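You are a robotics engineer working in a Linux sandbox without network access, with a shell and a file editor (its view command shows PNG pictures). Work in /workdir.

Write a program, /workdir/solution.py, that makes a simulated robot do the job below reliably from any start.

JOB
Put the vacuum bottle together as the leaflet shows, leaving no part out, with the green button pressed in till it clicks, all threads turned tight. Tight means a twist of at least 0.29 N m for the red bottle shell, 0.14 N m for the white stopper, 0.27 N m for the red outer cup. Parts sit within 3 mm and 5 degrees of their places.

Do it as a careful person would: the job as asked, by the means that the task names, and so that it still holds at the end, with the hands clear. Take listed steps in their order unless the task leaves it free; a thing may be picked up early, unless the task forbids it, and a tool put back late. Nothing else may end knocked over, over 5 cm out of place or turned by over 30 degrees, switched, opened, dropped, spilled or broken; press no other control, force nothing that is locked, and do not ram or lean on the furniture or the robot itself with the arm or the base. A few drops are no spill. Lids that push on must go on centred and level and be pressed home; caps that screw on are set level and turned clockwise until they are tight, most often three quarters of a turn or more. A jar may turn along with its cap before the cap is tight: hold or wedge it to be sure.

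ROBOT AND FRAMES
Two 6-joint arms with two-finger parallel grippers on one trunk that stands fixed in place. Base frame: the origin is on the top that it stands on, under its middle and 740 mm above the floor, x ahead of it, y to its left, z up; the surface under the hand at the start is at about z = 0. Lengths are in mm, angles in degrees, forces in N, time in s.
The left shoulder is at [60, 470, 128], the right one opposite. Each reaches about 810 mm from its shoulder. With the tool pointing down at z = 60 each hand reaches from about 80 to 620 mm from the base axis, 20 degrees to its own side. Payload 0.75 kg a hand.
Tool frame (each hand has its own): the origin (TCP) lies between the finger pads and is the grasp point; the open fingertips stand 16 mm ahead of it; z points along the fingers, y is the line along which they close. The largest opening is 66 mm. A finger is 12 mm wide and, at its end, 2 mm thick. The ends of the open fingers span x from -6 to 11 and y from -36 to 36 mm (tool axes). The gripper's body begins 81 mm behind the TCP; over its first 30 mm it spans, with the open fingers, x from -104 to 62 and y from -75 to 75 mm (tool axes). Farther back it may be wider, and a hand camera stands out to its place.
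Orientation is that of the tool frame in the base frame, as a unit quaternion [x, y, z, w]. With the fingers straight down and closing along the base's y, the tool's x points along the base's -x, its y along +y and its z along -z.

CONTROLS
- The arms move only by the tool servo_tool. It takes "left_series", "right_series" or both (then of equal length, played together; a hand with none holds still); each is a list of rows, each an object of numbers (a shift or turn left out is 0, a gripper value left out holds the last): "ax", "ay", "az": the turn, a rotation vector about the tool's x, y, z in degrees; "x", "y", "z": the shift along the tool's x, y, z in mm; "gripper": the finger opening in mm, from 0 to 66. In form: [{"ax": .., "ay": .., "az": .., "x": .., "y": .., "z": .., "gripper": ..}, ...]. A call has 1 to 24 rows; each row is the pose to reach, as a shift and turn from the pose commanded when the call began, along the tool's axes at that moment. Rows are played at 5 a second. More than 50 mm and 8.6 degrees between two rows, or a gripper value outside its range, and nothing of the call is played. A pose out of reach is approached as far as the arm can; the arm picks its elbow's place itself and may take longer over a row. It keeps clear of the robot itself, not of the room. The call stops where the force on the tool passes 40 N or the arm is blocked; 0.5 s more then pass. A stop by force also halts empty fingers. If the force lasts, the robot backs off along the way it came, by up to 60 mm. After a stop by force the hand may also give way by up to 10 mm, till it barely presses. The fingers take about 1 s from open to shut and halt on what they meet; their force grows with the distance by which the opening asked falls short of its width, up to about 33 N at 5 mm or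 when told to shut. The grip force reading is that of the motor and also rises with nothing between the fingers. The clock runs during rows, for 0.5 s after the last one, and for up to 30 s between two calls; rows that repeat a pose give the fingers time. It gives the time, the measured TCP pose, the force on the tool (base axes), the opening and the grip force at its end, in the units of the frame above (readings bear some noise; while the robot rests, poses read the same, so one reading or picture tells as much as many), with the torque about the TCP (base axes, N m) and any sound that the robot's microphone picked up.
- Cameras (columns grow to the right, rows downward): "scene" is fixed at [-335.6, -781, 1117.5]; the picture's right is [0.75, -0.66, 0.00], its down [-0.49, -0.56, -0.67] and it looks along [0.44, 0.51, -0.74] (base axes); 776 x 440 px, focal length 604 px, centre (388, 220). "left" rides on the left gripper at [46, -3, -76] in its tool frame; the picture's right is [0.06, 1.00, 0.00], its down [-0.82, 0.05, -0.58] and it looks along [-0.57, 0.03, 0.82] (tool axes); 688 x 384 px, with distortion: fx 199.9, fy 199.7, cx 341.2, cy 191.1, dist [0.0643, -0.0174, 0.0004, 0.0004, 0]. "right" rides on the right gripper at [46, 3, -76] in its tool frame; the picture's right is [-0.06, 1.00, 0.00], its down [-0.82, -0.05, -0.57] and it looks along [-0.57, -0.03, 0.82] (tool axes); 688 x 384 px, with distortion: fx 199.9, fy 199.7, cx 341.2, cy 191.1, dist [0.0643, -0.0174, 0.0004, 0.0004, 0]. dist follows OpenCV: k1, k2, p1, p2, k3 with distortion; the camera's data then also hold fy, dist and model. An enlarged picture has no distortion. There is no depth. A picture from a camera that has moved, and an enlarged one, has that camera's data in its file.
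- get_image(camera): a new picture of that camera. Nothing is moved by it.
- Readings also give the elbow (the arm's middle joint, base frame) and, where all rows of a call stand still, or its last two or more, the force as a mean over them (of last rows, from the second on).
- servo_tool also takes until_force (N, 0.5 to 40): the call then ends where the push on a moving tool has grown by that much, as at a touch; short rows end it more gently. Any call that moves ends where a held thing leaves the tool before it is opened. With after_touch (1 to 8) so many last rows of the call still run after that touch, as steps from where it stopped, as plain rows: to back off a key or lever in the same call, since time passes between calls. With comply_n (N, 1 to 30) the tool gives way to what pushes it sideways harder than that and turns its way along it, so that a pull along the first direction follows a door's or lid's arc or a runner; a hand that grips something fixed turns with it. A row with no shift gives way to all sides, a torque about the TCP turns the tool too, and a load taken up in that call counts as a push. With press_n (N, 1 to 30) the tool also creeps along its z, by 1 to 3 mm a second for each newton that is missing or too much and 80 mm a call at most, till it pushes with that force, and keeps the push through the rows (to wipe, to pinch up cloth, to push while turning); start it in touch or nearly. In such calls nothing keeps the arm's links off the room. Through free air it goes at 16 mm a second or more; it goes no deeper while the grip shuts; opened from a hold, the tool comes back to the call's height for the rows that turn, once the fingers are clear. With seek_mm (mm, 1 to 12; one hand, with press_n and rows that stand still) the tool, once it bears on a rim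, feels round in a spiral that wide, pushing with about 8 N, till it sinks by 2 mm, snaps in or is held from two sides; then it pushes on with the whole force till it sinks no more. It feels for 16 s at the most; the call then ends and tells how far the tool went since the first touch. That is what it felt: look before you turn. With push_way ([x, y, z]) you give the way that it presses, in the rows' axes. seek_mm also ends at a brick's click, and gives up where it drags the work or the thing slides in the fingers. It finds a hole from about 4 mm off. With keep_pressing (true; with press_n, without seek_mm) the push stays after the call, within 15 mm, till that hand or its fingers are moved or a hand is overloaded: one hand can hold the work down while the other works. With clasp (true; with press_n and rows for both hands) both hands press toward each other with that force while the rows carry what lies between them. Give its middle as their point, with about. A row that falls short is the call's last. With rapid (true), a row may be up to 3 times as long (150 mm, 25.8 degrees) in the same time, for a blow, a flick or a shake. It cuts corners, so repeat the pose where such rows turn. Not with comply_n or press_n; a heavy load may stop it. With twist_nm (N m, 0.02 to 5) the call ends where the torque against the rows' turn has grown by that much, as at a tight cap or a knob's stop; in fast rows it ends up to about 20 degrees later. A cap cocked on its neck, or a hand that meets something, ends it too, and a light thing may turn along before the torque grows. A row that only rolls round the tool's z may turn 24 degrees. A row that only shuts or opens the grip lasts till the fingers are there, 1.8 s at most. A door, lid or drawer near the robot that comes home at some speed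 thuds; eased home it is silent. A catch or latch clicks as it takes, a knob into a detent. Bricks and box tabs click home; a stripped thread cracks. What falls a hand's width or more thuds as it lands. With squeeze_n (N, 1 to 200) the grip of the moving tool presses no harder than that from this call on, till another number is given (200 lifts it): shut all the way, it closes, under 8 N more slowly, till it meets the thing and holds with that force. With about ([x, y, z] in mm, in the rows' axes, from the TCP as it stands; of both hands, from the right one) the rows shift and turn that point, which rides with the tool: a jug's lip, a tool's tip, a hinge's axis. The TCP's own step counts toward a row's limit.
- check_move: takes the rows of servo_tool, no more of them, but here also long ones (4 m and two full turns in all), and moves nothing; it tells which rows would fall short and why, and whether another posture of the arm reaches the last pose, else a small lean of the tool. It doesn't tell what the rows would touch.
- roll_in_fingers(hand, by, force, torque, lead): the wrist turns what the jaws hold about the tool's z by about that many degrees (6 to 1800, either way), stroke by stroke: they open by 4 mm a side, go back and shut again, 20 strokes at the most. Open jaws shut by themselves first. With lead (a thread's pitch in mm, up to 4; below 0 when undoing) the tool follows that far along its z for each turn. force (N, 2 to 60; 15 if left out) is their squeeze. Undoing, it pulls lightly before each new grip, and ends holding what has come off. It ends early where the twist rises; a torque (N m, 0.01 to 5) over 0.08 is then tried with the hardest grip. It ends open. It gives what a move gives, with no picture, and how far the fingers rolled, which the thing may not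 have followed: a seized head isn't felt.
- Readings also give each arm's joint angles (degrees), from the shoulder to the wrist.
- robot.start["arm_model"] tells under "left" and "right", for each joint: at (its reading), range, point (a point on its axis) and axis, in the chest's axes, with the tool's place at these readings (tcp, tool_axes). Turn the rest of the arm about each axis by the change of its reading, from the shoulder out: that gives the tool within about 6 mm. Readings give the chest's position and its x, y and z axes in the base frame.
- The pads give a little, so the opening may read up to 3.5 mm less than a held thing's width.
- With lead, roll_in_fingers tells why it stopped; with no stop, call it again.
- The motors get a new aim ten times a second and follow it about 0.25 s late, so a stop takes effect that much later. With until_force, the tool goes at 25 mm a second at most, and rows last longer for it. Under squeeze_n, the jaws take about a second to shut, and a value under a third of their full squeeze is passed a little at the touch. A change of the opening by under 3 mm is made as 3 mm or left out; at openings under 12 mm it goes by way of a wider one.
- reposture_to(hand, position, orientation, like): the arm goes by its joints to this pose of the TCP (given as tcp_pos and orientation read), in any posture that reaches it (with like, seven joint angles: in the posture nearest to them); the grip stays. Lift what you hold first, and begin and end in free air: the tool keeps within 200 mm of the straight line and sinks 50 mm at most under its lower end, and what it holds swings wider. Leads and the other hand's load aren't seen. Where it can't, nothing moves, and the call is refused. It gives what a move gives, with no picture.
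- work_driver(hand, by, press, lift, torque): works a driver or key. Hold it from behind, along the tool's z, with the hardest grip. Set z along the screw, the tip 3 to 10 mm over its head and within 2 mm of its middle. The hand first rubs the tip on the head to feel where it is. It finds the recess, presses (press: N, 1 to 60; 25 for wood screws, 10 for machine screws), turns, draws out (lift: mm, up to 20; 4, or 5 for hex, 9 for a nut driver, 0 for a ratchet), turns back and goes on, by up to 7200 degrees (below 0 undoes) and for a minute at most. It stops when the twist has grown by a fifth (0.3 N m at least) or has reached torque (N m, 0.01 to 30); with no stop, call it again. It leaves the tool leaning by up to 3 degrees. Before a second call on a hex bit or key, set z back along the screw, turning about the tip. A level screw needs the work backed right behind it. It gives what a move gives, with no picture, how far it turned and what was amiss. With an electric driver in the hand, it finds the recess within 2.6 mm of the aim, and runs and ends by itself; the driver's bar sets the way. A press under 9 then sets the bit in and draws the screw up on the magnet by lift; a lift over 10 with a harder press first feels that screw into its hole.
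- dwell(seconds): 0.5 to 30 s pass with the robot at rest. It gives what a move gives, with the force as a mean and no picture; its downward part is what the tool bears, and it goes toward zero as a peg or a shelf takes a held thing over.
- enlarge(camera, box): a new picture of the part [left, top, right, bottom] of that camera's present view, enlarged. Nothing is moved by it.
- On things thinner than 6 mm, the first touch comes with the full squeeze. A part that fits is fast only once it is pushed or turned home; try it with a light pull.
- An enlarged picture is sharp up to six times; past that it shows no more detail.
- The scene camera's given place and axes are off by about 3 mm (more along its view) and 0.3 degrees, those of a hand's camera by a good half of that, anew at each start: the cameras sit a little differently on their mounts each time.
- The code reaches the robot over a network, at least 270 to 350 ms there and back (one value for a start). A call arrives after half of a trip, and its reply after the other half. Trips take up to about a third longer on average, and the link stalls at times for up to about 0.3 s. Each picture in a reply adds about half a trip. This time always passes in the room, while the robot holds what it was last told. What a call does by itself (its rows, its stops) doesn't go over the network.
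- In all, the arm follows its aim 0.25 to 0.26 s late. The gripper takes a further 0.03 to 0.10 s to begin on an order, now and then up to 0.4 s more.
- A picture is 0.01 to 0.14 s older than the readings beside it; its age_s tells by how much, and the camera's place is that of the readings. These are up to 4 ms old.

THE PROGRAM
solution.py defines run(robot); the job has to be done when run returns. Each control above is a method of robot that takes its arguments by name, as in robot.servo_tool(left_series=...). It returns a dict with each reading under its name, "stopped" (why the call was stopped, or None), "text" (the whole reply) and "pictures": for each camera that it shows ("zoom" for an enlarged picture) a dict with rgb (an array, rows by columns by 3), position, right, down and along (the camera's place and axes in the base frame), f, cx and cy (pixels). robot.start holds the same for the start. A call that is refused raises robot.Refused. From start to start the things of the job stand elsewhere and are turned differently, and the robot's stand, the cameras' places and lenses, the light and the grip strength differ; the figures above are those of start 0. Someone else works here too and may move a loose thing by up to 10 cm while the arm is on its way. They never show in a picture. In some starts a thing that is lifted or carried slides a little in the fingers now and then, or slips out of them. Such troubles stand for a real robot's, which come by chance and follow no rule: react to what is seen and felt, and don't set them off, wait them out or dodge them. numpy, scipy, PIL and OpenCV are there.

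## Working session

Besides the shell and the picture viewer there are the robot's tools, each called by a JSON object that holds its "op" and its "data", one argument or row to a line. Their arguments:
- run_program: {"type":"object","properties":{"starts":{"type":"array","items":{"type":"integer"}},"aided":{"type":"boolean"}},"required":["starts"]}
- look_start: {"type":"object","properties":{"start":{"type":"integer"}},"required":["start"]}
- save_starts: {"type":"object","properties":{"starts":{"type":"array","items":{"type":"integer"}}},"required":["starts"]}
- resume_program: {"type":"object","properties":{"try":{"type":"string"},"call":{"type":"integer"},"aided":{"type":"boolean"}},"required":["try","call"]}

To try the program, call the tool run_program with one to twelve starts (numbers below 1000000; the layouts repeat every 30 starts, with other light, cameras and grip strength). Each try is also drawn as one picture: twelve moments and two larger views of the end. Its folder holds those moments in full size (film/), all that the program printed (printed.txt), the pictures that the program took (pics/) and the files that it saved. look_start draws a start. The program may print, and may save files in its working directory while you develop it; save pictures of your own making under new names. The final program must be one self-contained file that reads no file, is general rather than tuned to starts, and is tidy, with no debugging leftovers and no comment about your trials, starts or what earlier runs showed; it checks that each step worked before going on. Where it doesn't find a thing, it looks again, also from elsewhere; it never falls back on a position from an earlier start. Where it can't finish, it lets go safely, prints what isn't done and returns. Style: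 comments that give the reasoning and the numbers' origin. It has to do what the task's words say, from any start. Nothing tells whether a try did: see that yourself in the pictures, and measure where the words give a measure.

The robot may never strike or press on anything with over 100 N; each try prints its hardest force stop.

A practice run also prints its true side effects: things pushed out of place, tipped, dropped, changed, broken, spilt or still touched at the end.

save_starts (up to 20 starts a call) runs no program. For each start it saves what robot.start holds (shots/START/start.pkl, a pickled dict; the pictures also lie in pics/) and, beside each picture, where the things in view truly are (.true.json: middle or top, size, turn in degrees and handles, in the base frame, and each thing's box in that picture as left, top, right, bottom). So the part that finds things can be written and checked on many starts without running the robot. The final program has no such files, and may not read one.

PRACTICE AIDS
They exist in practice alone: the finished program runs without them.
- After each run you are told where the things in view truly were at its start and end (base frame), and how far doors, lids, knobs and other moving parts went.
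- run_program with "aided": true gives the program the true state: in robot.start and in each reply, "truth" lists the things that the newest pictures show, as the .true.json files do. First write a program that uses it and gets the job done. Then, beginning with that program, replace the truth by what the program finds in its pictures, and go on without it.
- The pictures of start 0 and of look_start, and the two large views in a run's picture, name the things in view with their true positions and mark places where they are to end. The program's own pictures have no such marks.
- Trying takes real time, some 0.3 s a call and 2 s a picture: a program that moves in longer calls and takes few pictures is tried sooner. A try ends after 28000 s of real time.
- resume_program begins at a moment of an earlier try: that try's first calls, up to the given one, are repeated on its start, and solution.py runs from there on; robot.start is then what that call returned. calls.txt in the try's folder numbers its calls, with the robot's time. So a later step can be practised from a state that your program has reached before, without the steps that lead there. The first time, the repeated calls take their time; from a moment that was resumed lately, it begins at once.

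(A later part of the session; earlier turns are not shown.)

```bash
cd /workdir; cat src/70_eyes.py
```

```text
# ---------------------------------------------------------------------------------------------
# Looking.

class Eyes:
    NUDGED = spread((8, 8, 1), (2, 2, 12))
    SLID = spread(5, (6, 18, 6))  # in the fingers a part turns mostly about their closing line

    def __init__(self, arms, belief):
        self.arms, self.belief = arms, belief
        self.lenses = {camera: View(camera + ' camera', picture)
                       for camera, picture in arms.robot.start['pictures'].items()}
        self.leads = {}  # by how much each part's way of resting has beaten another
        for lens in self.lenses.values():
            lens.gain = white_balance(belief, lens)

    def picture(self, camera, points=None, magnify=6):
        """A picture without distortion that frames some points of the room, or the whole view."""
        lens = self.lenses[camera]
        middle, half = lens.size / 2, lens.size / 2
        if points is not None:
            pixels = np.clip(self.pixels(camera, points), 0, lens.size)
            half = half * np.clip(((np.ptp(pixels, axis=0) * 1.1 + 14) / lens.size).max(), 1 / magnify, 1)
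            middle = np.clip((pixels.min(0) + pixels.max(0)) / 2, half, lens.size - half)
        frame = np.round(np.r_[middle - half, middle + half]).astype(int).tolist()
        picture = self.arms.call('enlarge', camera=camera, box=frame)['pictures']['zoom']
        if camera in SIDES:
            self.belief.read_camera(camera, picture)
        return View(lens.camera, picture, lens.gain)

    def pixels(self, camera, points):
        lens = self.lenses[camera]
        return lens.project(carry(inverse(self.belief.locate(lens.camera)), points))

    def close_up(self, camera, spot, reach):
        return self.picture(camera, spot + reach * np.r_[np.eye(3), -np.eye(3)])

    def skin(self, *names):
        return skin_of([(PARTS[name], self.belief.locate(name)) for name in names])

    def missing(self):
        return [name for name in PARTS if not self.belief.bodies[name].known]

    def find_board(self):
        """The board is the landmark by which all cameras are set right."""
        belief, view = self.belief, self.picture('scene')
        belief.put('board', shift(board_place(view, belief.locate(view.camera))), spread((8, 8, 0.3), (0.05, 0.05, 1)))
        if not self.fit(view, 'board'):
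            belief.forget('board')
        return belief.knows('board')

    def fit(self, view, name, strictness=0):
        """Takes in the fit of a body if it is good; the liner's and the shell's edges show less well."""
        match = self.belief.match(view, name)
        good = (match.quality > (0.42 if name in ('liner', 'shell') else 0.5) + 0.1 * strictness
                and match.share > 0.12 + 0.2 * strictness and match.surprise < 6)
        if good:
            self.belief.accept(view, name, match)
        return good

    def refit(self, view, name, mover):
        """Tries a fit again on the chance that the mover was nudged, or slid in the fingers."""
        belief, before = self.belief, self.belief.covariance.copy()
        belief.loosen(mover, self.SLID if belief.holder(mover) else self.NUDGED)
        if self.fit(view, name, 1):
            return True
        belief.covariance = before
        return False

    def orient(self, view, side, margin):
        """Sets a hand's camera right by the whole scene at once, since single edges are easily mistaken while
        its aim is in doubt. A fit has to be better by a margin than what is believed. Returns whether one was."""
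        belief, before, options = self.belief, self.belief.covariance, []
        for share in (0, 0.3, 0.5, 0.75, 1):
            belief.covariance = before.copy()
            belief.distrust(side, share)
            options.append((belief.match_scene(view), belief.covariance))
        match, covariance = max(options, key=lambda option: option[0].quality)
        better = match.quality >= max(0.5, options[0][0].quality + margin)
        log('ORIENT', side, better, np.array([option[0].quality for option in options]))
        belief.covariance = covariance if better else before
        if better:  # it counts for little, as the things in it are fitted one by one afterward
            belief.fuse('board', view.camera, match.pose, match.information / 10, match.gradient / 10)
        return better

    def update(self, view, again=False):
        """Fits all that should show in a view, and forgets what is gone. Returns the names of what was seen."""
        belief, hands = self.belief, [side for side in SIDES if view.camera == side + ' camera']
        if hands and not self.steady(view):
            again = self.orient(view, hands[0], 0)
        sizes = {}  # in pixels
        for name in filter(belief.knows, PARTS):
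            centre = carry(inverse(belief.locate(view.camera)), belief.centre(name))
            size = view.focal * PARTS[name].reach / length(centre)
            if view.contains(view.project(centre), -size):
                sizes[name] = size
        # What stands still sets the camera right first.
        names = sorted(sizes, key=lambda name: (belief.holder(name) is not None, -sizes[name]))
        seen = [name for name in hands + ['board'] + names if self.fit(view, name)]
        for name in names:
            if name in seen or not belief.knows(name):
                continue
            share, tint = belief.tint(view, name)
            stack = belief.stack()
            mover = 'foot' if name in stack and not set(stack) & set(seen) else name
            if share > 0.3 and belief.bodies[mover].parent != 'foot' and self.refit(view, name, mover):
                seen.append(name)
            elif share > 0.5 and sizes[name] > 6 and not belief.holder(name):
                if hands and not again and sizes[name] > 20:  # the camera's own aim may be what is wrong
                    again = True
                    if self.orient(view, hands[0], 0.07):
                        return self.update(view, again)
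                if tint < -0.3 and self.steady(view):
                    log('GONE', name, mover, share, tint)
                    belief.forget(mover)
        return seen

    def look(self, camera, points=None, magnify=6):
        self.view = self.picture(camera, points, magnify)
        return self.update(self.view)

    def steady(self, view):
        """Whether the camera's own aim is known well enough to tell where things are."""
        return np.trace(self.belief.doubt(view.camera, 'board')[3:, 3:]) < (1.2 * DEG) ** 2

    def adopt(self, view, sighting, lead=0):
        log('FOUND', sighting.name, view.camera, sighting.score, sighting.merit)
        self.belief.put(sighting.name, sighting.guess, sighting.doubt)
        self.belief.accept(view, sighting.name, sighting.match)
        self.leads[sighting.name] = lead

    def search(self, view, names):
        """Looks for some of the missing parts; each find masks its pixels for the next round."""
        found = []
        while self.steady(view) and set(names) & set(self.missing()):
            sightings = Search(self.belief, view).best([name for name in self.missing() if name in names])
            for sighting in sightings:
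                if sighting.name not in found:
                    self.adopt(view, sighting)
                    found.append(sighting.name)
            if not sightings:
                break
        return found

    def examine(self, camera, name):
        """Tries all the ways in which a loose part may rest against a close-up. Returns whether it was seen."""
        belief, centre = self.belief, self.belief.centre(name)
        if not self.lenses[camera].contains(self.pixels(camera, centre)):
            return False
        view = self.close_up(camera, centre, PARTS[name].reach + 12)
        seen = name in self.update(view)
        if not belief.knows(name):
            return bool(self.search(view, [name]))
        if belief.bodies[name].parent is None and name != 'foot' and self.steady(view):
            search = Search(belief, view, [name])
            present = Sighting(search, name, belief.locate(name), spread(2, 3))
            for rival in search.on_table(name)[:1]:
                change = twist_between(belief.locate(name), rival.pose, PARTS[name].centre)
                differs = length(change[:3]) > 8 or angle_between(rival.pose[:3, 2], belief.locate(name)[:3, 2]) > 20 * DEG
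                lead = rival.merit - max(present.merit, 0)  # where two views disagree, the clearer one holds
                if not seen or differs and lead > self.leads.get(name, 0):
                    self.adopt(view, rival, lead * seen)
                    return True
            if not seen and present.match.share > 0.8 and present.match.quality < 0.45:
                log('GONE after close-up', name, present.match.quality)
                belief.forget(name)
        return seen

    def scan(self, camera, points=None):
        """Brings the belief up to date in a view, and closes in on each patch that might be a missing part."""
        view = self.picture(camera, points)
        self.update(view)
        for name in self.search(view, PARTS):
            if self.belief.knows(name):
                self.examine(camera, name)
        for name in self.missing() if self.steady(view) else ():
            for spot in itertools.islice(Search(self.belief, view).patches(name, PARTS[name].height / 2, 0.15), 2):
                if name in self.missing():
                    close = self.close_up(camera, spot, 1.3 * PARTS[name].reach + 25)
                    self.update(close)
                    self.search(close, [name])

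    def survey(self):
        """Scans the table with the scene camera, in three overlapping tiles."""
        for middle in (0, -300, 300):
            corners = np.array(list(itertools.product((-260, 220), (middle - 190, middle + 190), [30])))
            self.scan('scene', carry(self.belief.locate('board'), corners))

    def seek_on_stack(self, camera, name, highest):
        """Looks whether a part that left the fingers came to rest on the stack, up to some height over its seat."""
        belief, part = self.belief, PARTS[name]
        middle = carry(belief.locate('foot'), EZ * (part.seat + (highest + part.height) / 2))
        view = self.close_up(camera, middle, part.reach + highest / 2 + 15)
        self.update(view)
        if not belief.knows('foot'):
            return
        # Guided by the stack it sits true; askew, or cocked on the top, it has to fit clearly better to be believed.
        tight, loose = spread((0.7, 0.7, 5), (1.5, 1.5, 10)), spread((4, 4, 5), (9, 9, 10))
        guesses = [(shift(EZ * height), doubt, bonus) for height in np.arange(0, highest + 5, 10)
                   for doubt, bonus in ((tight, 0.08), (loose, 0))]
        guesses += [(shift(EZ * (highest - 3)) @ turn(axis * 28 * DEG, part.centre), loose, -0.03)
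                    for axis in round_about(6)]
        bare = Edges(view, [(PARTS[n], belief.relative(n, view.camera)) for n in belief.stack()], []).pixels
        best = (0,)
        for (pose, doubt, bonus), heading in itertools.product(guesses, ALL_ROUND[::2] if name == 'ring' else [0]):
            pose = shift(EZ * part.seat) @ pose @ turn(EZ * heading)
            belief.put(name, pose, doubt, 'foot')
            match = belief.match(view, name)
            if match.quality > 0.5 and match.share > 0.25:
                tint = belief.tint(view, name, match.pose)[1]
                height = (belief.relative(view.camera, 'foot') @ match.pose)[2, 3] - part.seat
                score = match.quality + 0.4 * tint + bonus
                # The shell's neck is much like the strainer: only edges that the bare stack lacks speak for a part.
                own = match.weights * (length(match.edges.pixels[:, None] - bare) > 3.5).all(1)
                if tint > 0.25 and height > -4 and match.support @ own > 0.5 * own.sum() and score > best[0]:
                    best = (score, pose, doubt)
        log('ON STACK?', name, best[0])
        if best[0]:
            belief.put(name, *best[1:], 'foot')
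        if not (best[0] and self.fit(view, name)):
            belief.forget(name)
```

```bash
cd /workdir; cat src/50_belief.py
```

```text
# ---------------------------------------------------------------------------------------------
# What is believed about the room: one Kalman filter over the joints' errors and the bodies' poses.

def camera_pose(picture):
    u, _, v = np.linalg.svd(np.array([picture['right'], picture['down'], picture['along']]).T)
    pose = shift(picture['position'])
    pose[:3, :3] = u @ v
    return pose


class Body:
    def __init__(self, shape, pivot, index):
        self.shape, self.pivot = shape, pivot
        self.cells = slice(index, index + 6)  # its twist about the pivot, in the parent's axes
        self.parent = None  # a side for that hand, another body, or None for the room
        self.pose = np.eye(4)  # in the parent's frame
        self.known = False


class Belief:
    # A joint's true angle is its reading plus a lasting error of some degrees, plus a passing one
    # that changes with posture and load.
    LASTING = np.array([1.0, 1.8, 2.2, 2.5, 2.5, 2.5]) * DEG
    PASSING = np.array([0.2, 0.3, 0.3, 0.35, 0.35, 0.35]) * DEG
    POSTURE_CHANGE = 40 * DEG  # over this much joint travel the passing error is a new one

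    def __init__(self, start):
        self.errors = {side: slice(12 * i, 12 * i + 12) for i, side in enumerate(SIDES)}
        self.offsets = np.zeros(24)
        shapes = {'scene camera': None, 'left camera': None, 'right camera': None, 'board': BOARD, **PARTS}
        self.bodies = {name: Body(shape, getattr(shape, 'centre', np.zeros(3)), 24 + 6 * i)
                       for i, (name, shape) in enumerate(shapes.items())}
        self.covariance = np.zeros((24 + 6 * len(shapes),) * 2)
        self.covariance[:24, :24] = np.diag(np.tile(np.r_[self.LASTING, self.PASSING], 2) ** 2)
        self.joints, self.opening = {}, {}
        self.read(start)
        # The tolerances of the cameras' mounts are those that the robot's data give.
        self.put('scene camera', camera_pose(start['pictures']['scene']), spread(4, 0.35))
        self.mounts = {side: [] for side in SIDES}
        for side in SIDES:
            self.read_camera(side, start['pictures'][side])
            self.put(side + ' camera', self.mounts[side][0], spread(2, 0.2), side)

    def read(self, reply):
        for side in SIDES:
            joints = np.delete(reply[side + '_joint angles'], 2) * READING_SIGN[side] * DEG
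            # The angles come in tenths of a degree; the finer reading of the TCP sharpens them.
            tcp = np.array(reply[side + '_tcp_pos'])
            rows = joint_twists(side, joints, tcp)[:3]
            miss = tcp - tool_pose(side, joints)[:3, 3]
            self.note_joints(side, joints + rows.T @ np.linalg.solve(rows @ rows.T + 1e4 * np.eye(3), miss))
            self.opening[side] = reply[side + '_width']

    def read_camera(self, side, picture):
        """A hand's picture tells the arm's readings at its moment, given the mean mount so far."""
        mounts = self.mounts[side]
        mounts.append(inverse(tool_pose(side, self.joints[side])) @ camera_pose(picture))
        mount = twisted(mounts[0], np.median([twist_between(mounts[0], m) for m in mounts], 0), np.zeros(3))
        tool = camera_pose(picture) @ inverse(mount)
        miss = twist_between(tool_pose(side, self.joints[side]), tool)
        rows = joint_twists(side, self.joints[side], tool[:3, 3]) * np.repeat([1, 200], 3)[:, None]
        change = np.linalg.solve(rows.T @ rows + 400 * np.eye(6), rows.T @ (miss * np.repeat([1, 200], 3)))
        self.note_joints(side, self.joints[side] + change)

    def note_joints(self, side, joints):
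        travel = length(joints - self.joints.get(side, joints))
        if travel > 0.3 * DEG:
            self.unsettle(side, np.exp(-(travel + 1.5 * DEG) / self.POSTURE_CHANGE))
        self.joints[side] = joints

    def unsettle(self, side, kept):
        """Lets the passing error of an arm fade to the share kept, and a new one take its place."""
        cells = np.arange(6) + self.errors[side].start + 6
        self.offsets[cells] *= kept
        self.covariance[cells] *= kept
        self.covariance[:, cells] *= kept
        self.covariance[cells, cells] += (1 - kept ** 2) * self.PASSING ** 2

    def distrust(self, side, share):
        """Doubts the lasting error of an arm anew, by a share of what it was doubted at the start."""
        cells = np.arange(6) + self.errors[side].start
        self.covariance[cells, cells] += (share * self.LASTING) ** 2

    def joint_error(self, side):
        return self.offsets[self.errors[side]].reshape(2, 6).sum(0)

    def true_joints(self, side):
        return self.joints[side] + self.joint_error(side)

    def knows(self, name):
        return name not in self.bodies or self.bodies[name].known and self.knows(self.bodies[name].parent)

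    def holder(self, name):
        return self.bodies[name].parent if self.bodies[name].parent in SIDES else None

    def held(self, side):
        return next((name for name in PARTS if self.holder(name) == side), None)

    def stack(self):
        return [name for name in PARTS if name == 'foot' or self.bodies[name].parent == 'foot']

    def locate(self, name):
        if name is None:
            return np.eye(4)
        if name in SIDES:
            return tool_pose(name, self.true_joints(name))
        return self.locate(self.bodies[name].parent) @ self.bodies[name].pose

    def relative(self, name, frame):
        return inverse(self.locate(frame)) @ self.locate(name)

    def centre(self, name):
        return carry(self.locate(name), self.bodies[name].pivot)

    def sensitivity(self, name):
        """The twist of a frame about the room's origin for each entry of the state."""
        rows = np.zeros((6, len(self.covariance)))
        if name in SIDES:
            rows[:, self.errors[name]] = np.tile(joint_twists(name, self.true_joints(name)), 2)
        elif name is not None:
            body = self.bodies[name]
            rows = self.sensitivity(body.parent)
            rows[:, body.cells] = np.linalg.inv(transfer(self.locate(body.parent)[:3, :3], self.centre(name)))
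        return rows

    def pivot(self, name):
        return FINGERTIP if name in SIDES else self.bodies[name].pivot

    def relative_sensitivity(self, name, frame):
        """The same for a body's twist about its pivot, against another frame and in that one's axes."""
        to_frame = transfer(self.locate(frame)[:3, :3], carry(self.locate(name), self.pivot(name)))
        return to_frame @ (self.sensitivity(name) - self.sensitivity(frame))

    def doubt(self, name, frame):
        rows = self.relative_sensitivity(name, frame)
        return rows @ self.covariance @ rows.T

    def put(self, name, pose, doubt, parent=None):
        """Sets a body's pose in its parent's frame, regardless of what was believed before."""
        body = self.bodies[name]
        body.pose, body.parent, body.known = pose, parent, True
        self.covariance[body.cells] = self.covariance[:, body.cells] = 0
        self.loosen(name, doubt)

    def forget(self, name):
        """Its last place is kept as a hint."""
        body = self.bodies[name]
        body.pose, body.parent, body.known = self.locate(name), None, False

    def loosen(self, name, doubt):
        cells = self.bodies[name].cells
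        self.covariance[cells, cells] += doubt

    def attach(self, name, parent):
        """From now on the body moves with another parent."""
        body = self.bodies[name]
        change = np.eye(len(self.covariance))
        change[body.cells] = self.relative_sensitivity(name, parent)
        self.covariance = change @ self.covariance @ change.T
        body.pose, body.parent = self.relative(name, parent), parent

    def fuse(self, name, frame, pose, information, gradient=np.zeros(6)):
        """Takes in a measured pose of a body in a frame; a few rounds deal with large turns."""
        total = np.zeros(len(self.covariance))
        for _ in range(3):
            rows = self.relative_sensitivity(name, frame)
            miss = twist_between(self.relative(name, frame), pose, self.pivot(name))
            gain = self.covariance @ rows.T @ np.linalg.inv(np.eye(6) + information @ rows @ self.covariance @ rows.T)
            step = gain @ (gradient + information @ (miss + rows @ total)) - total
            total += step
            self.offsets += step[:24]
            for body in self.bodies.values():
                body.pose = twisted(body.pose, step[body.cells], body.pivot)
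        self.covariance -= gain @ information @ rows @ self.covariance
        self.covariance = (self.covariance + self.covariance.T) / 2

    def assume(self, name, frame, pose, doubt):
        """Takes in what contact tells about a body's pose in a frame."""
        self.fuse(name, frame, pose, np.linalg.inv(doubt))

    def keep_above_floor(self, name):
        """One camera tells distance badly, but no part can be sunk into the board or the table."""
        for _ in range(3):
            pose = self.relative(name, 'board')
            points = carry(pose, PARTS[name].skin)
            inside = (BOARD_HALF - abs(points[:, :2])).min(1)
            depths = BOARD_TOP * (inside > BOARD_TOP - points[:, 2]) - points[:, 2]
            if depths.max() > 0.7:
                row = np.r_[EZ, np.cross(points[depths.argmax()] - carry(pose, self.pivot(name)), EZ)]
                self.fuse(name, 'board', shift(EZ * depths.max()) @ pose, np.outer(row, row) / 0.5 ** 2)

    def robot_pieces(self, side):
        return ([(PEDESTAL, shift(SHOULDER[side]))]
                + arm_pieces(side, self.true_joints(side), self.opening[side]))

    def body_pieces(self, without=()):
        return [(body.shape, self.locate(name)) for name, body in self.bodies.items()
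                if body.shape and self.knows(name) and name not in without]

    def screens(self, camera, without=()):
        """All that may hide something from a camera, in its frame."""
        pieces = self.body_pieces(['board', *without]) + [(MAST, np.eye(4))]
        if self.knows('board') and 'board' not in without:
            pieces.append((NESTS, self.locate('board')))
        for side in SIDES:
            arm = self.robot_pieces(side)
            if camera == side + ' camera':  # its own housing is behind it
                arm = arm[:-3] if side in without else arm[:-3] + arm[-2:]
            pieces += arm
        into = inverse(self.locate(camera))
        return [(shape, into @ pose) for shape, pose in pieces]

    def match(self, view, name):
        """Fits a body, or the fingers of the camera's own hand, to a view."""
        if name in SIDES:
            def pieces(pose):
                return hand_pieces(pose, self.opening[name])[1:]
        else:
            def pieces(pose):
                return [(self.bodies[name].shape, pose)]
        guess, doubt = self.relative(name, view.camera), self.doubt(name, view.camera)
        match = Match(view, pieces, self.pivot(name), guess, doubt, self.screens(view.camera, [name]))
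        match.surprise = 0
        if match.quality:  # by how many standard deviations the fit differs from the belief
            pull = match.gradient + match.information @ twist_between(guess, match.pose, self.pivot(name))
            step = np.linalg.solve(np.eye(6) + doubt @ match.information, doubt @ pull)
            match.surprise = np.sqrt(abs(step @ np.linalg.solve(doubt + 1e-12 * np.eye(6), step)))
        return match

    def match_scene(self, view):
        """Fits the board with all that stands on it, as if that were one body."""
        held, back = [name for name in PARTS if self.holder(name)], inverse(self.locate('board'))
        standing = [(shape, back @ pose) for shape, pose in self.body_pieces(held)]
        screens = self.screens(view.camera, ['board'] + [name for name in PARTS if name not in held])
        return Match(view, lambda board: [(shape, board @ pose) for shape, pose in standing], self.pivot('board'),
                     self.relative('board', view.camera), self.doubt('board', view.camera), screens)

    def tint(self, view, name, pose=None):
        """The share of a part that a view should show, and the evidence of its colour there."""
        points, _ = silhouette(view, PARTS[name], self.relative(name, view.camera) if pose is None else pose)
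        seen = view.contains(view.project(points)) & unhidden(points, self.screens(view.camera, [name]))
        evidence = view.evidence(PARTS[name].colour, view.project(points[seen]))
        return seen.sum() / max(len(seen), 1), evidence.sum() / (len(evidence) + 3)

    def accept(self, view, name, match):
        self.fuse(name, view.camera, match.pose, match.information, match.gradient)
```

```bash
cd /workdir; cat src/40_view.py | sed -n 60,217p; cat dev/hooks.py; cat dev/late_drop.py
```

```text
        return self.tints[colour][rows // 2, columns // 2] * self.contains(pixels, 0)

    def edge_likeness(self, pixels, normals, tolerance):
        """Near 1 where an edge runs close by in the right direction, near 0 in clutter or blank."""
        if self.edge_maps is None:
            smooth = cv2.GaussianBlur(self.log, (0, 0), 0.9)
            dx, dy = (cv2.Sobel(smooth, cv2.CV_32F, *order) * 250 for order in ((1, 0), (0, 1)))
            grain = np.median(np.hypot(dx, dy).max(2))
            level = max(50, 3.5 * grain)
            found = cv2.Canny(dx.astype(np.int16), dy.astype(np.int16), 0.6 * level, level, L2gradient=True) > 0
            doubled = np.arctan2(2 * (dx * dy).sum(2), (dx * dx - dy * dy).sum(2))
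            self.edge_maps = np.array([
                cv2.distanceTransform(np.uint8(~(found & (np.cos(doubled - angle) > np.cos(36 * DEG)))), cv2.DIST_L2, 3)
                for angle in np.arange(self.DIRECTIONS) * 2 * np.pi / self.DIRECTIONS]).clip(0, 999)
        way = np.round(np.arctan2(normals[:, 1], normals[:, 0]) * self.DIRECTIONS / np.pi).astype(int)
        rows, columns = self.cells(pixels)
        along, across = (np.exp(-0.5 * (self.edge_maps[(way + k) % self.DIRECTIONS, rows, columns] / tolerance) ** 2)
                         for k in (0, self.DIRECTIONS // 2))
        return (along - 0.4 * across) * self.contains(pixels)

    def crossings(self, pixels, normals, span):
        """Offsets and weights of the five strongest edges that cross each normal within the span."""
        steps = np.arange(-span - 2, span + 3)[:, None]
        colours = 0
        for sideways in (-1.5, 0, 1.5):
            at = np.float32((pixels + sideways * normals[:, ::-1] * [1, -1])[:, None] + steps * normals[:, None])
            colours += cv2.remap(self.log, at[..., 0], at[..., 1], cv2.INTER_LINEAR, borderMode=cv2.BORDER_REPLICATE)
        slope = length(colours[:, 2:] - colours[:, :-2]) / 6
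        before, here, after = slope[:, :-2], slope[:, 1:-1], slope[:, 2:]
        peaks = np.where((here > before) & (here >= after), here, 0)
        best = np.argsort(-peaks, 1)[:, :5]
        before, after, peaks = (np.take_along_axis(a, best, 1) for a in (before, after, peaks))
        offsets = best - span + np.clip(0.5 * (before - after) / np.minimum(before - 2 * peaks + after, -1e-9), -.5, .5)
        return offsets, peaks ** 2 / (peaks ** 2 + 0.04 ** 2)  # a step of 4 % a pixel counts half


def unhidden(points, pieces, slack=1.0):
    """Which points the camera sees past the pieces."""
    ways = length(points)
    seen = np.ones(len(points), bool)
    for shape, pose in pieces:
        seen &= shape.pierce(inverse(pose)[:3, 3], points / ways[:, None] @ pose[:3, :3]) > ways - slack
    return seen


def silhouette(view, shape, pose):
    """Points on the near side of a shape, evenly spread over its image, and the area of each."""
    pixels = view.project(carry(pose, shape.skin))
    low, high = (np.clip(corner, -0.2 * view.size, 1.2 * view.size) for corner in (pixels.min(0), pixels.max(0)))
    shares = (np.mgrid[:18, :18].reshape(2, -1).T + 0.5) / 18
    rays = view.rays(low + shares * (high - low))
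    ways = shape.pierce(inverse(pose)[:3, 3], rays @ pose[:3, :3])
    return (rays * ways[:, None].clip(0, 1e6))[ways < np.inf], np.prod(high - low) / len(shares)


class Edges:
    """The edges that a view would show of some pieces, at about every fourth pixel."""

    def __init__(self, view, pieces, screens):
        found = []
        for shape, pose in pieces:
            step = 4 * length(carry(pose, shape.middle)) / view.focal
            points, directions = shape.edges(inverse(pose)[:3, 3], np.clip(step, shape.reach / 40, shape.reach / 6))
            found.append(np.c_[carry(pose, points), directions @ pose[:3, :3].T])
        found = np.concatenate(found)
        found = found[unhidden(found[:, :3], pieces, 0.6)]
        whole = len(found)
        found = found[(found[:, 2] > 10) & view.contains(view.project(found[:, :3]))]
        found = found[unhidden(found[:, :3], screens)]
        self.share = len(found) / max(whole, 1)
        self.view, self.pieces, self.points = view, pieces, found[:, :3]
        self.pixels = view.project(self.points)
        self.normals = unit(view.project(self.points + 0.05 * found[:, 3:]) - self.pixels)[:, ::-1] * [1, -1]

    def __len__(self):
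        return len(self.points)

    def flow(self, pivot):
        """How each point's pixel moves with a twist about the pivot."""
        depth = self.points[:, 2:, None]
        along = np.dstack([np.tile(np.eye(2), (len(self), 1, 1)), -self.points[:, :2, None] / depth])
        along *= self.view.focal / depth
        return np.dstack([along, np.cross((self.points - pivot)[:, None], along)])

    def beside(self, pixels):
        return unhidden(1e4 * self.view.rays(pixels), self.pieces)

    def on_outline(self):
        """Which points border on the background, where an edge can be counted on."""
        return self.beside(self.pixels + 1.5 * self.normals) != self.beside(self.pixels - 1.5 * self.normals)

    def surround(self, gap):
        """Pixels of the background at some gap from the edges."""
        pixels = np.r_[self.pixels + gap * self.normals, self.pixels - gap * self.normals]
        return pixels[self.beside(pixels)]


class Match:
    """The pose near a guess at which a body's edges lie best on those of a view.

    pieces(pose) gives the body's pieces; doubt is the guess's covariance about the body's pivot.
    """

    FEWEST = 14

    def __init__(self, view, pieces, pivot, guess, doubt, screens):
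        self.pose, self.quality, self.share, self.merit = guess, 0, 0, -np.inf
        edges = Edges(view, pieces(guess), screens)
        if len(edges) < self.FEWEST:
            return
        self.share = edges.share
        twist = self.search(edges, carry(guess, pivot), doubt)
        for span, widths in ((7, (2.5, 2, 1.5)), (5, (1.5, 1.2, 1)), (3, (1, 0.8, 0.8))):
            self.pose = twisted(guess, twist, pivot)
            edges = Edges(view, pieces(self.pose), screens)
            if len(edges) < self.FEWEST:
                return
            offsets, strengths = view.crossings(edges.pixels, edges.normals, span)
            rows = np.einsum('ni,nij->nj', edges.normals, edges.flow(carry(self.pose, pivot)))
            step = np.zeros(6)
            for width in widths:  # each point is drawn to its edges by their nearness, ever more choosily
                pulls = strengths * np.exp(-0.5 * ((offsets - (rows @ step)[:, None]) / width) ** 2)
                total = pulls.sum(1)
                weights = total / (total + 0.3) / width ** 2
                information = rows.T * weights @ rows
                gradient = rows.T @ (weights * (pulls * offsets).sum(1) / (total + 1e-12))
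                step = np.linalg.solve(np.eye(6) + doubt @ information, doubt @ gradient - twist)
            twist = twist + step
        self.pose = twisted(self.pose, step, pivot)
        self.edges, self.share, self.support = edges, edges.share, pulls.max(1)
        outline = edges.on_outline()
        self.weights = 0.15 + outline
        self.quality = self.support @ self.weights / self.weights.sum()
        self.merit = (self.support - 0.2 - 0.2 * outline).sum()  # tells poses of one shape apart
        # Neighbouring points err alike, so all of them count as 12 that are good to half a pixel
        # and to the 0.2 mm of the outlines.
        error = np.hypot(0.5, 0.2 * view.focal / np.median(length(edges.points)))
        trust = min(12, len(edges) / 4) / len(edges) * (width / error) ** 2
        self.information, self.gradient = trust * information, trust * (gradient - information @ step)

    @staticmethod
    def search(edges, pivot, doubt):
        """Tries random twists within the doubt, in ever narrower rounds about the best."""
        values, vectors = np.linalg.eigh(doubt)
        root = vectors * np.sqrt(np.maximum(values, 0))
        some = slice(None, None, len(edges) // 120 + 1)
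        flow = edges.flow(pivot)[some] @ root
        squares, ways = np.linalg.eigh(np.einsum('nij,nik->jk', flow, flow) / len(flow))
        root, flow, sways = root @ ways, flow @ ways, np.sqrt(np.maximum(squares, 1e-9))
        best, scope = np.zeros(6), sways.max()
        random = np.random.default_rng(0)
        while scope > 0.9:
            tries = best + random.normal(size=(900, 6)) * np.minimum(1.5 * scope / sways, 1.2) * (sways > scope / 8)
            tries[0] = best
            pixels = edges.pixels[some] + (flow @ tries.T).transpose(2, 0, 1)
            scores = edges.view.edge_likeness(pixels, edges.normals[some], max(1.2, scope / 3)).mean(1)
            best, scope = tries[np.argmax(scores - 0.004 * (tries ** 2).sum(1))], scope / 2.5
        return root @ best
# ======================= development hooks =======================
import pickle, time, json, base64, zlib
np.set_printoptions(precision=2, suppress=True, linewidth=220)
TRUE_NAMES = dict(zip(PARTS, ['bottle foot','orange cushion','bottle liner','white gasket','red bottle shell','grey bumper ring','yellow carrying ring','tea strainer','white stopper','green pouring button','cream inner cup','red outer cup']))
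class Dev:
    f = None; calls = 0; data = []; truth = {}; fresh = {}; t = 0; marks = []; snap = True
def log(*a):
    if Dev.f is None: Dev.f = open('log.txt', 'w', buffering=1)
    print(f'[{Dev.calls} {Dev.t:.0f}s]', *[f'{x:.2f}' if isinstance(x, float) else np.array(x) if isinstance(x, tuple) and x and isinstance(x[0], float) else x for x in a], file=Dev.f)
def _wrap(cls, name):
    def deco(fn):
        old = getattr(cls, name)
        setattr(cls, name, lambda self, *a, **k: fn(old, self, *a, **k))
    return deco
@_wrap(Arms, 'call')
def _(old, self, control, **k):
    try: r = old(self, control, **k)
    except Exception as e:
        Dev.calls += 1; log('REFUSED', control, e); raise
    Dev.calls += 1; Dev.t = r.get('time', Dev.t)
    if 'truth' in r and r.get('pictures'):
        Dev.fresh = {t['name']: t for t in r['truth']}; Dev.truth.update(Dev.fresh)
    Dev.data.append(dict(n=Dev.calls, control=control, args=k, aim=dict(self.aim), q=dict(self.belief.joints), err=self.belief.offsets.copy(),
                         r={a: b for a, b in r.items() if a != 'pictures'}))
    extra = [l for l in r['text'].split('\n') if not l.startswith(('left', 'right', 'chest', 'time')) and l.strip()]
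    if control != 'enlarge':
        side = k.get('hand') or ('left' if 'left_series' in k else 'right')
        log('  .', control[:5], side[0], len(k.get(side + '_series', [])), 'tcp', self.belief.locate(side)[:3, 3].round(1), 'lag', (self.aim[side] - self.belief.joints[side]) / DEG,
            'F', r[side + '_force'], 'M', r[side + '_wrist_torque'], 'w', r[side + '_width'], r[side + '_finger_force'], r['stopped'] or '', ' | '.join(extra)[:400])
    return r
def true_error(belief, name):
    t = Dev.fresh.get(TRUE_NAMES.get(name))
    if not t or not belief.knows(name): return ''
    T = belief.locate(name); c = carry(T, PARTS[name].middle if name == 'ring' else PARTS[name].centre)
    return f"err{(c - t['centre']).round(1)} tilt {angle_between(T[:3, 2], EZ) / DEG:.1f}/{t['tilt']}"
@_wrap(Belief, 'match')
def _(old, self, view, name, *a, **k):
    m = old(self, view, name, *a, **k); m.name = name; m.taken = False
    if m.quality:
        m.jump = twist_between(self.relative(name, view.camera), m.pose, self.pivot(name)); Dev.marks.append(m)
    return m
@_wrap(Belief, 'accept')
def _(old, self, view, name, m):
    m.taken = True; old(self, view, name, m)
def draw(view, marks, path):
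    im = np.ascontiguousarray(cv2.resize((255 * (view.rgb / 255.) ** .75).astype(np.uint8), None, fx=1.25, fy=1.25, interpolation=cv2.INTER_CUBIC)[..., ::-1])
    for m in marks:
        for u, s in zip(view.project(m.edges.points), m.support):
            cv2.circle(im, tuple((((u + .5) * 1.25 - .5) * 16).astype(int)), 13, ((255, 255, 0) if s > .4 else (255, 90, 0)) if m.taken else (255, 0, 255), -1, cv2.LINE_AA, 4)
    cv2.putText(im, path.split('.')[0], (4, 16), 0, .55, (0, 255, 255), 1, cv2.LINE_AA)
    cv2.imwrite(path, im, [cv2.IMWRITE_JPEG_QUALITY, 88])
def state_of(b):
    return dict(offsets=b.offsets.copy(), covariance=b.covariance.copy(), joints=dict(b.joints), opening=dict(b.opening), bodies={n: (o.parent, o.pose, o.known) for n, o in b.bodies.items()})
def restore(b, s):
    b.offsets, b.covariance, b.joints, b.opening = s['offsets'].copy(), s['covariance'].copy(), dict(s['joints']), dict(s['opening'])
    for n, (p, T, *k) in s['bodies'].items(): b.bodies[n].parent, b.bodies[n].pose, b.bodies[n].known = p, T, (k or [True])[0]
@_wrap(Eyes, 'update')
def _(old, self, view, *a, **k):
    Dev.marks = []
    if Dev.snap: pickle.dump(dict(state=state_of(self.belief), camera=view.camera, truth=Dev.fresh), open(f's{Dev.calls:03d}.pkl', 'wb'))
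    out = old(self, view, *a, **k)
    log('LOOK', view.camera, f'f{view.focal:.0f}')
    for m in Dev.marks:
        log('     ', '+' if m.taken else '-', f'{m.name:10s} q{m.quality:.2f} vis{m.share:.2f} n{len(m.edges)} sur{m.surprise:.1f} jump', m.jump[:3].round(1), (m.jump[3:] / DEG).round(1), true_error(self.belief, m.name))
    for side in SIDES:
        if view.camera.startswith(side): log('      joints', self.belief.offsets[self.belief.errors[side]] / DEG)
    draw(view, Dev.marks, f'v{Dev.calls:03d}.jpg')
    return out
def true_pose(name):
    t = Dev.truth[TRUE_NAMES[name]]; P = PARTS[name]
    T = turn(EZ * t['yaw'] * DEG) @ turn(EY * (t['tilt'] * DEG if t['tilt'] in (90, 180) else 0))
    return shift(np.array(t['centre'])) @ T @ shift(-(P.middle if name == 'ring' else P.centre))
def checkpoint(job, tag):
    a = job.arms
    pickle.dump(dict(state=state_of(job.belief), mounts=job.belief.mounts, aim=a.aim, bias=a.bias, adrift=a.adrift, calls=Dev.calls, truth=Dev.truth,
                     lenses={c: (v.focal, v.centre, v.size) for c, v in job.eyes.lenses.items()}, gains={c: v.gain for c, v in job.eyes.lenses.items()},
                     job={k: v for k, v in vars(job).items() if k not in ('belief', 'arms', 'eyes', 'planner', 'grips')}), open(f'ck_{tag}.pkl', 'wb'))
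    return ''
def resumed(robot):
    c = pickle.loads(zlib.decompress(base64.b64decode(RESUME)))
    robot.start['pictures'] = {k: dict(rgb=np.zeros((s[1], s[0], 3), np.uint8), f=f, cx=m[0] + .5, cy=m[1] + .5, position=[0, 0, 0], right=EX, down=EY, along=EZ) for k, (f, m, s) in c['lenses'].items()}
    for side in SIDES:
        q = c['state']['joints'][side]
        robot.start.setdefault(side + '_joint angles', list(np.insert(q / DEG * READING_SIGN[side], 2, 0))); robot.start.setdefault(side + '_tcp_pos', tool_pose(side, q)[:3, 3]); robot.start.setdefault(side + '_width', 0)
    job = Job(robot); a = job.arms
    restore(job.belief, c['state']); job.belief.mounts = c['mounts']; a.aim, a.bias, a.adrift = c['aim'], c['bias'], c['adrift']
    for k, g in c['gains'].items(): job.eyes.lenses[k].gain = g
    vars(job).update(c['job']); Dev.calls = c['calls']; Dev.truth = c['truth']
    return job
def experiment(job):
    job.assemble(); job.leave(); print('left', list(PARTS)[len(job.done):])
_run = run
def run(robot):
    if 'truth' in robot.start: Dev.truth = {t['name']: t for t in robot.start['truth']}
    t0 = time.process_time()
    try: experiment(resumed(robot)) if 'RESUME' in globals() else _run(robot)
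    except Exception:
        import traceback; log(traceback.format_exc()); print(traceback.format_exc()[-200:])
    finally:
        log('END cpu', time.process_time() - t0); pickle.dump(Dev.data, open('data.pkl', 'wb'))
_pick = Hands.pick
DROPPED = set()
def pick(self, name, side, grasp, rise):
    _pick(self, name, side, grasp, rise)
    if not hasattr(Dev, 'rng'): Dev.rng = np.random.default_rng(int(self.eyes.lenses['scene'].rgb.sum()))
    rng, first = Dev.rng, name not in DROPPED
    DROPPED.add(name)
    if not first or rng.random() > {'liner': .25, 'shell': .2, 'gasket': .3, 'bumper': .3, 'ring': .2}.get(name, .6): return
    b = self.belief; hand, c = b.locate(side), b.centre(name)
    most = {'liner': 15, 'shell': 0, 'gasket': 20, 'bumper': 20, 'ring': 30}.get(name, 90)
    load = carry(b.relative(name, side), PARTS[name].skin[::3])
    for k in range(30):
        a = rng.uniform(.2, 1) * most * rng.choice([-1, 1]) * DEG * (1 - k / 29)
        q = joints_for(side, shift(EZ * rng.uniform(5, 30)) @ turn(hand[:3, 1] * a, c) @ hand)
        if leeway(q) > 0 and abs(q - b.true_joints(side)).max() < 110 * DEG and self.planner.gap(side, q, b.opening[side], self.planner.obstacles(side, [name]) + self.planner.floor(), load) > 25: break
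    self.go(side, q)
    g = self.grips[name]
    log('SETBACK-DROP', name, a / DEG, b.centre(name))
    self.arms.call('servo_tool', **{side + '_series': [{'gripper': min(66, g.width + 14)}] * 6 + [{'gripper': max(0, g.shut)}] * 5})
    raise Setback('drop')
Hands.pick = pick
```

```bash
cd /workdir; dev/S 43_1076 | head -120
```

```text
[1 0s] STEP cushion 1 
[6 12s] FOUND outer cup scene camera 1.19 68.98
[6 12s] FOUND cushion scene camera 1.24 125.33
[6 12s] FOUND ring scene camera 1.11 105.14
[6 12s] FOUND bumper scene camera 1.09 163.32
[6 12s] FOUND stopper scene camera 1.00 53.15
[6 12s] FOUND strainer scene camera 0.84 56.01
[21 12s] FOUND button scene camera 1.05 38.16
[38 12s] LOOKOUT right 30 ['foot', 'liner', 'gasket', 'shell', 'inner cup']
[40 65s] ORIENT right True [0.67 0.69 0.66 0.68 0.68]
[40 65s] FOUND liner right camera 1.09 61.72
[40 65s] FOUND foot right camera 0.94 79.49
[44 65s] LOOKOUT right 0 ['gasket', 'shell', 'inner cup']
[46 73s] ORIENT right False [0.77 0.77 0.77 0.77 0.77]
[46 73s] FOUND inner cup right camera 0.99 40.56
[50 73s] LOOKOUT right 60 ['gasket', 'shell']
[52 83s] FOUND shell right camera 0.93 41.97
[55 83s] LOOKOUT right 25 ['gasket']
[57 90s] FOUND gasket right camera 1.03 56.50
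[62 95s] PLAN cushion 0.75 right
[71 115s] . servo r 6 tcp [257.5 80.2 40.3] lag [-0.09 -0.56 -0.8 -0.19 -0.16 0.14] F [0.6, -0.2, 0.9] M [0.05, -0.02, -0.06] w 54.40 4.60 stopped in row 6 (right h
[71 115s] GRIP cushion 54.40 4.60
[76 126s] SETBACK-DROP cushion -49.05 [260.14 87.84 85.63]
[77 130s] SETBACK cushion drop
[78 130s] HOLD cushion False 53.00 [ 0.99 -0.16]
[84 148s] STEP cushion 2 
[85 148s] FOUND cushion scene camera 1.25 127.18
[88 148s] PLAN cushion 1.78 right
[99 172s] GRIP cushion 54.20 5.00
[101 174s] HOVER cushion 0.11 0.00
[103 177s] PECK cushion 12 [0. 0. 0.]
[116 196s] DOWN? cushion [ 0.14 -1.05 1.57]
[123 208s] ON SEAT? cushion 0.56 1.21 0.14
[123 208s] SEATED? cushion [0.56 1.21 0.14]
[123 208s] STEP liner 1 
[126 208s] PLAN liner 0.26 right
[135 225s] GRIP liner 31.70 32.30
[137 228s] HOVER liner 0.29 0.00
[139 231s] PECK liner 14 [0. 0. 0.]
[161 260s] DOWN? liner [ 1.09 -0.1 0.06]
[168 273s] ON SEAT? liner 1.78 0.37 0.51
[168 273s] SEATED? liner [1.78 0.37 0.51]
[168 273s] STEP gasket 1 
[171 273s] PLAN gasket 0.29 right
[179 292s] GRIP gasket 4.20 6.30
[182 296s] SETBACK-DROP gasket 13.23 [ 220.05 -345.6 75.65]
[183 300s] SETBACK gasket drop
[184 300s] HOLD gasket False 0.00 [ 0.58 -0.3 ]
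[188 310s] STEP gasket 2 
[192 310s] LOOKOUT right 30 ['gasket']
[194 316s] ORIENT right False [0.72 0.72 0.73 0.73 0.73]
[194 316s] LOOKOUT right 0 ['gasket']
[196 319s] ORIENT right False [0.74 0.74 0.74 0.74 0.74]
[196 319s] LOOKOUT right 60 ['gasket']
[200 323s] LOOKOUT right 25 ['gasket']
[202 328s] FOUND gasket right camera 1.05 58.28
[203 328s] PLAN gasket 0.39 right
[213 349s] GRIP gasket 4.00 4.90
[215 351s] HOVER gasket 0.22 17.60
[216 355s] . servo r 19 tcp [ 232.5 -227. 268.6] lag [ 3.52 38.1 -41.54 -0.23 1.98 9.05] F [0.7, 2.0, 1.3] M [-0.05, 0.03, 0.02] w 0.00 25.70 stopped in row 9
[216 355s] SETBACK gasket the arm was stopped on its way
[218 356s] HOLD gasket False 0.00 [ 0.57 -0.66]
[222 366s] STEP gasket 3 
[226 366s] LOOKOUT right 30 ['gasket']
[228 373s] ORIENT right False [0.74 0.72 0.74 0.74 0.74]
[229 373s] LOOKOUT right 0 ['gasket']
[231 377s] ORIENT right False [0.73 0.73 0.73 0.73 0.73]
[231 377s] LOOKOUT right 60 ['gasket']
[233 381s] FOUND gasket right camera 1.02 57.61
[234 381s] PLAN gasket 0.28 right
[243 397s] GRIP gasket 3.00 33.70
[245 399s] HOVER gasket 0.24 17.60
[247 404s] PECK gasket 21.60 [0. 0. 0.]
[257 418s] DOWN? gasket [ 0.54 16.95 0.04]
[264 431s] ON SEAT? gasket 0.59 16.98 0.19
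[264 431s] PRESS gasket 0.35 ('right',) (0,)
[291 475s] SEATED? gasket [1.29 0.52 0.84]
[291 475s] STEP shell 1 
[294 475s] GO AND SEE 0.09 left
[296 481s] ORIENT left True [0.79 0.79 0.79 0.79 0.79]
[297 481s] PLAN shell 10.85 left
[310 502s] GRIP shell 48.30 32.50
[312 504s] HOLD shell False 47.80 [0.6 0.27]
[312 504s] HOVER shell 1.26 6.00
[315 513s] HOLD shell False 47.70 [0.6 0.34]
[315 513s] PECK shell 155 [0. 0. 0.]
[321 520s] HOLD shell False 47.70 [0.62 0.34]
[330 542s] PECK shell 12 [0. 0. 0.]
[335 546s] HOLD shell False 47.70 [0.61 0.22]
[338 549s] HOLD shell False 47.70 [0.61 0.22]
[345 559s] HOLD shell False 47.70 [0.61 0.17]
[345 559s] DOWN? shell [1.35 3.84 0.14]
[349 565s] ORIENT left False [0.33 0.33 0.29 0.26 0.3 ]
[352 573s] GO AND SEE 0.07 right
[355 580s] ORIENT right False [0.65 0.64 0.63 0.58 0.58]
[356 580s] ORIENT right False [0.71 0.71 0.71 0.71 0.71]
[356 580s] ON STACK? shell 0
[356 580s] SETBACK shell it is not seen on the bottle
[358 590s] STEP shell 2 
[365 590s] ON STACK? shell 0
[365 590s] LOOKOUT right 30 ['shell']
[367 600s] ORIENT right False [0.68 0.67 0.68 0.68 0.67]
[367 600s] GONE gasket foot 0.58 -0.43
[367 600s] FOUND shell right camera 0.90 38.28
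[370 600s] LOOKOUT right 0 ['foot']
[372 606s] ORIENT right False [0.75 0.75 0.75 0.75 0.75]
[374 606s] LOOKOUT right 60 ['foot']
[376 611s] FOUND foot right camera 0.88 75.87
[377 611s] ORIENT right False [0.57 0.57 0.57 0.57 0.57]
[377 611s] GO AND SEE 0.19 right
[379 616s] ORIENT right False [0.64 0.65 0.65 0.65 0.65]
[379 616s] GONE gasket gasket 0.60 -0.89
[380 616s] ORIENT right False [0.63 0.63 0.63 0.63 0.63]
[381 616s] ORIENT right False [0.65 0.65 0.65 0.65 0.65]
[383 616s] PLAN shell 4.84 left
[387 634s] ORIENT left False [0.52 0.51 0.51 0.51 0.51]
[388 634s] ORIENT left False [0.52 0.52 0.52 0.52 0.52]
[393 640s] ORIENT left False [0.4 0.4 0.4 0.4 0.4]
[402 653s] SETBACK shell the fingers did not get round it
[405 662s] STEP gasket 4 
```

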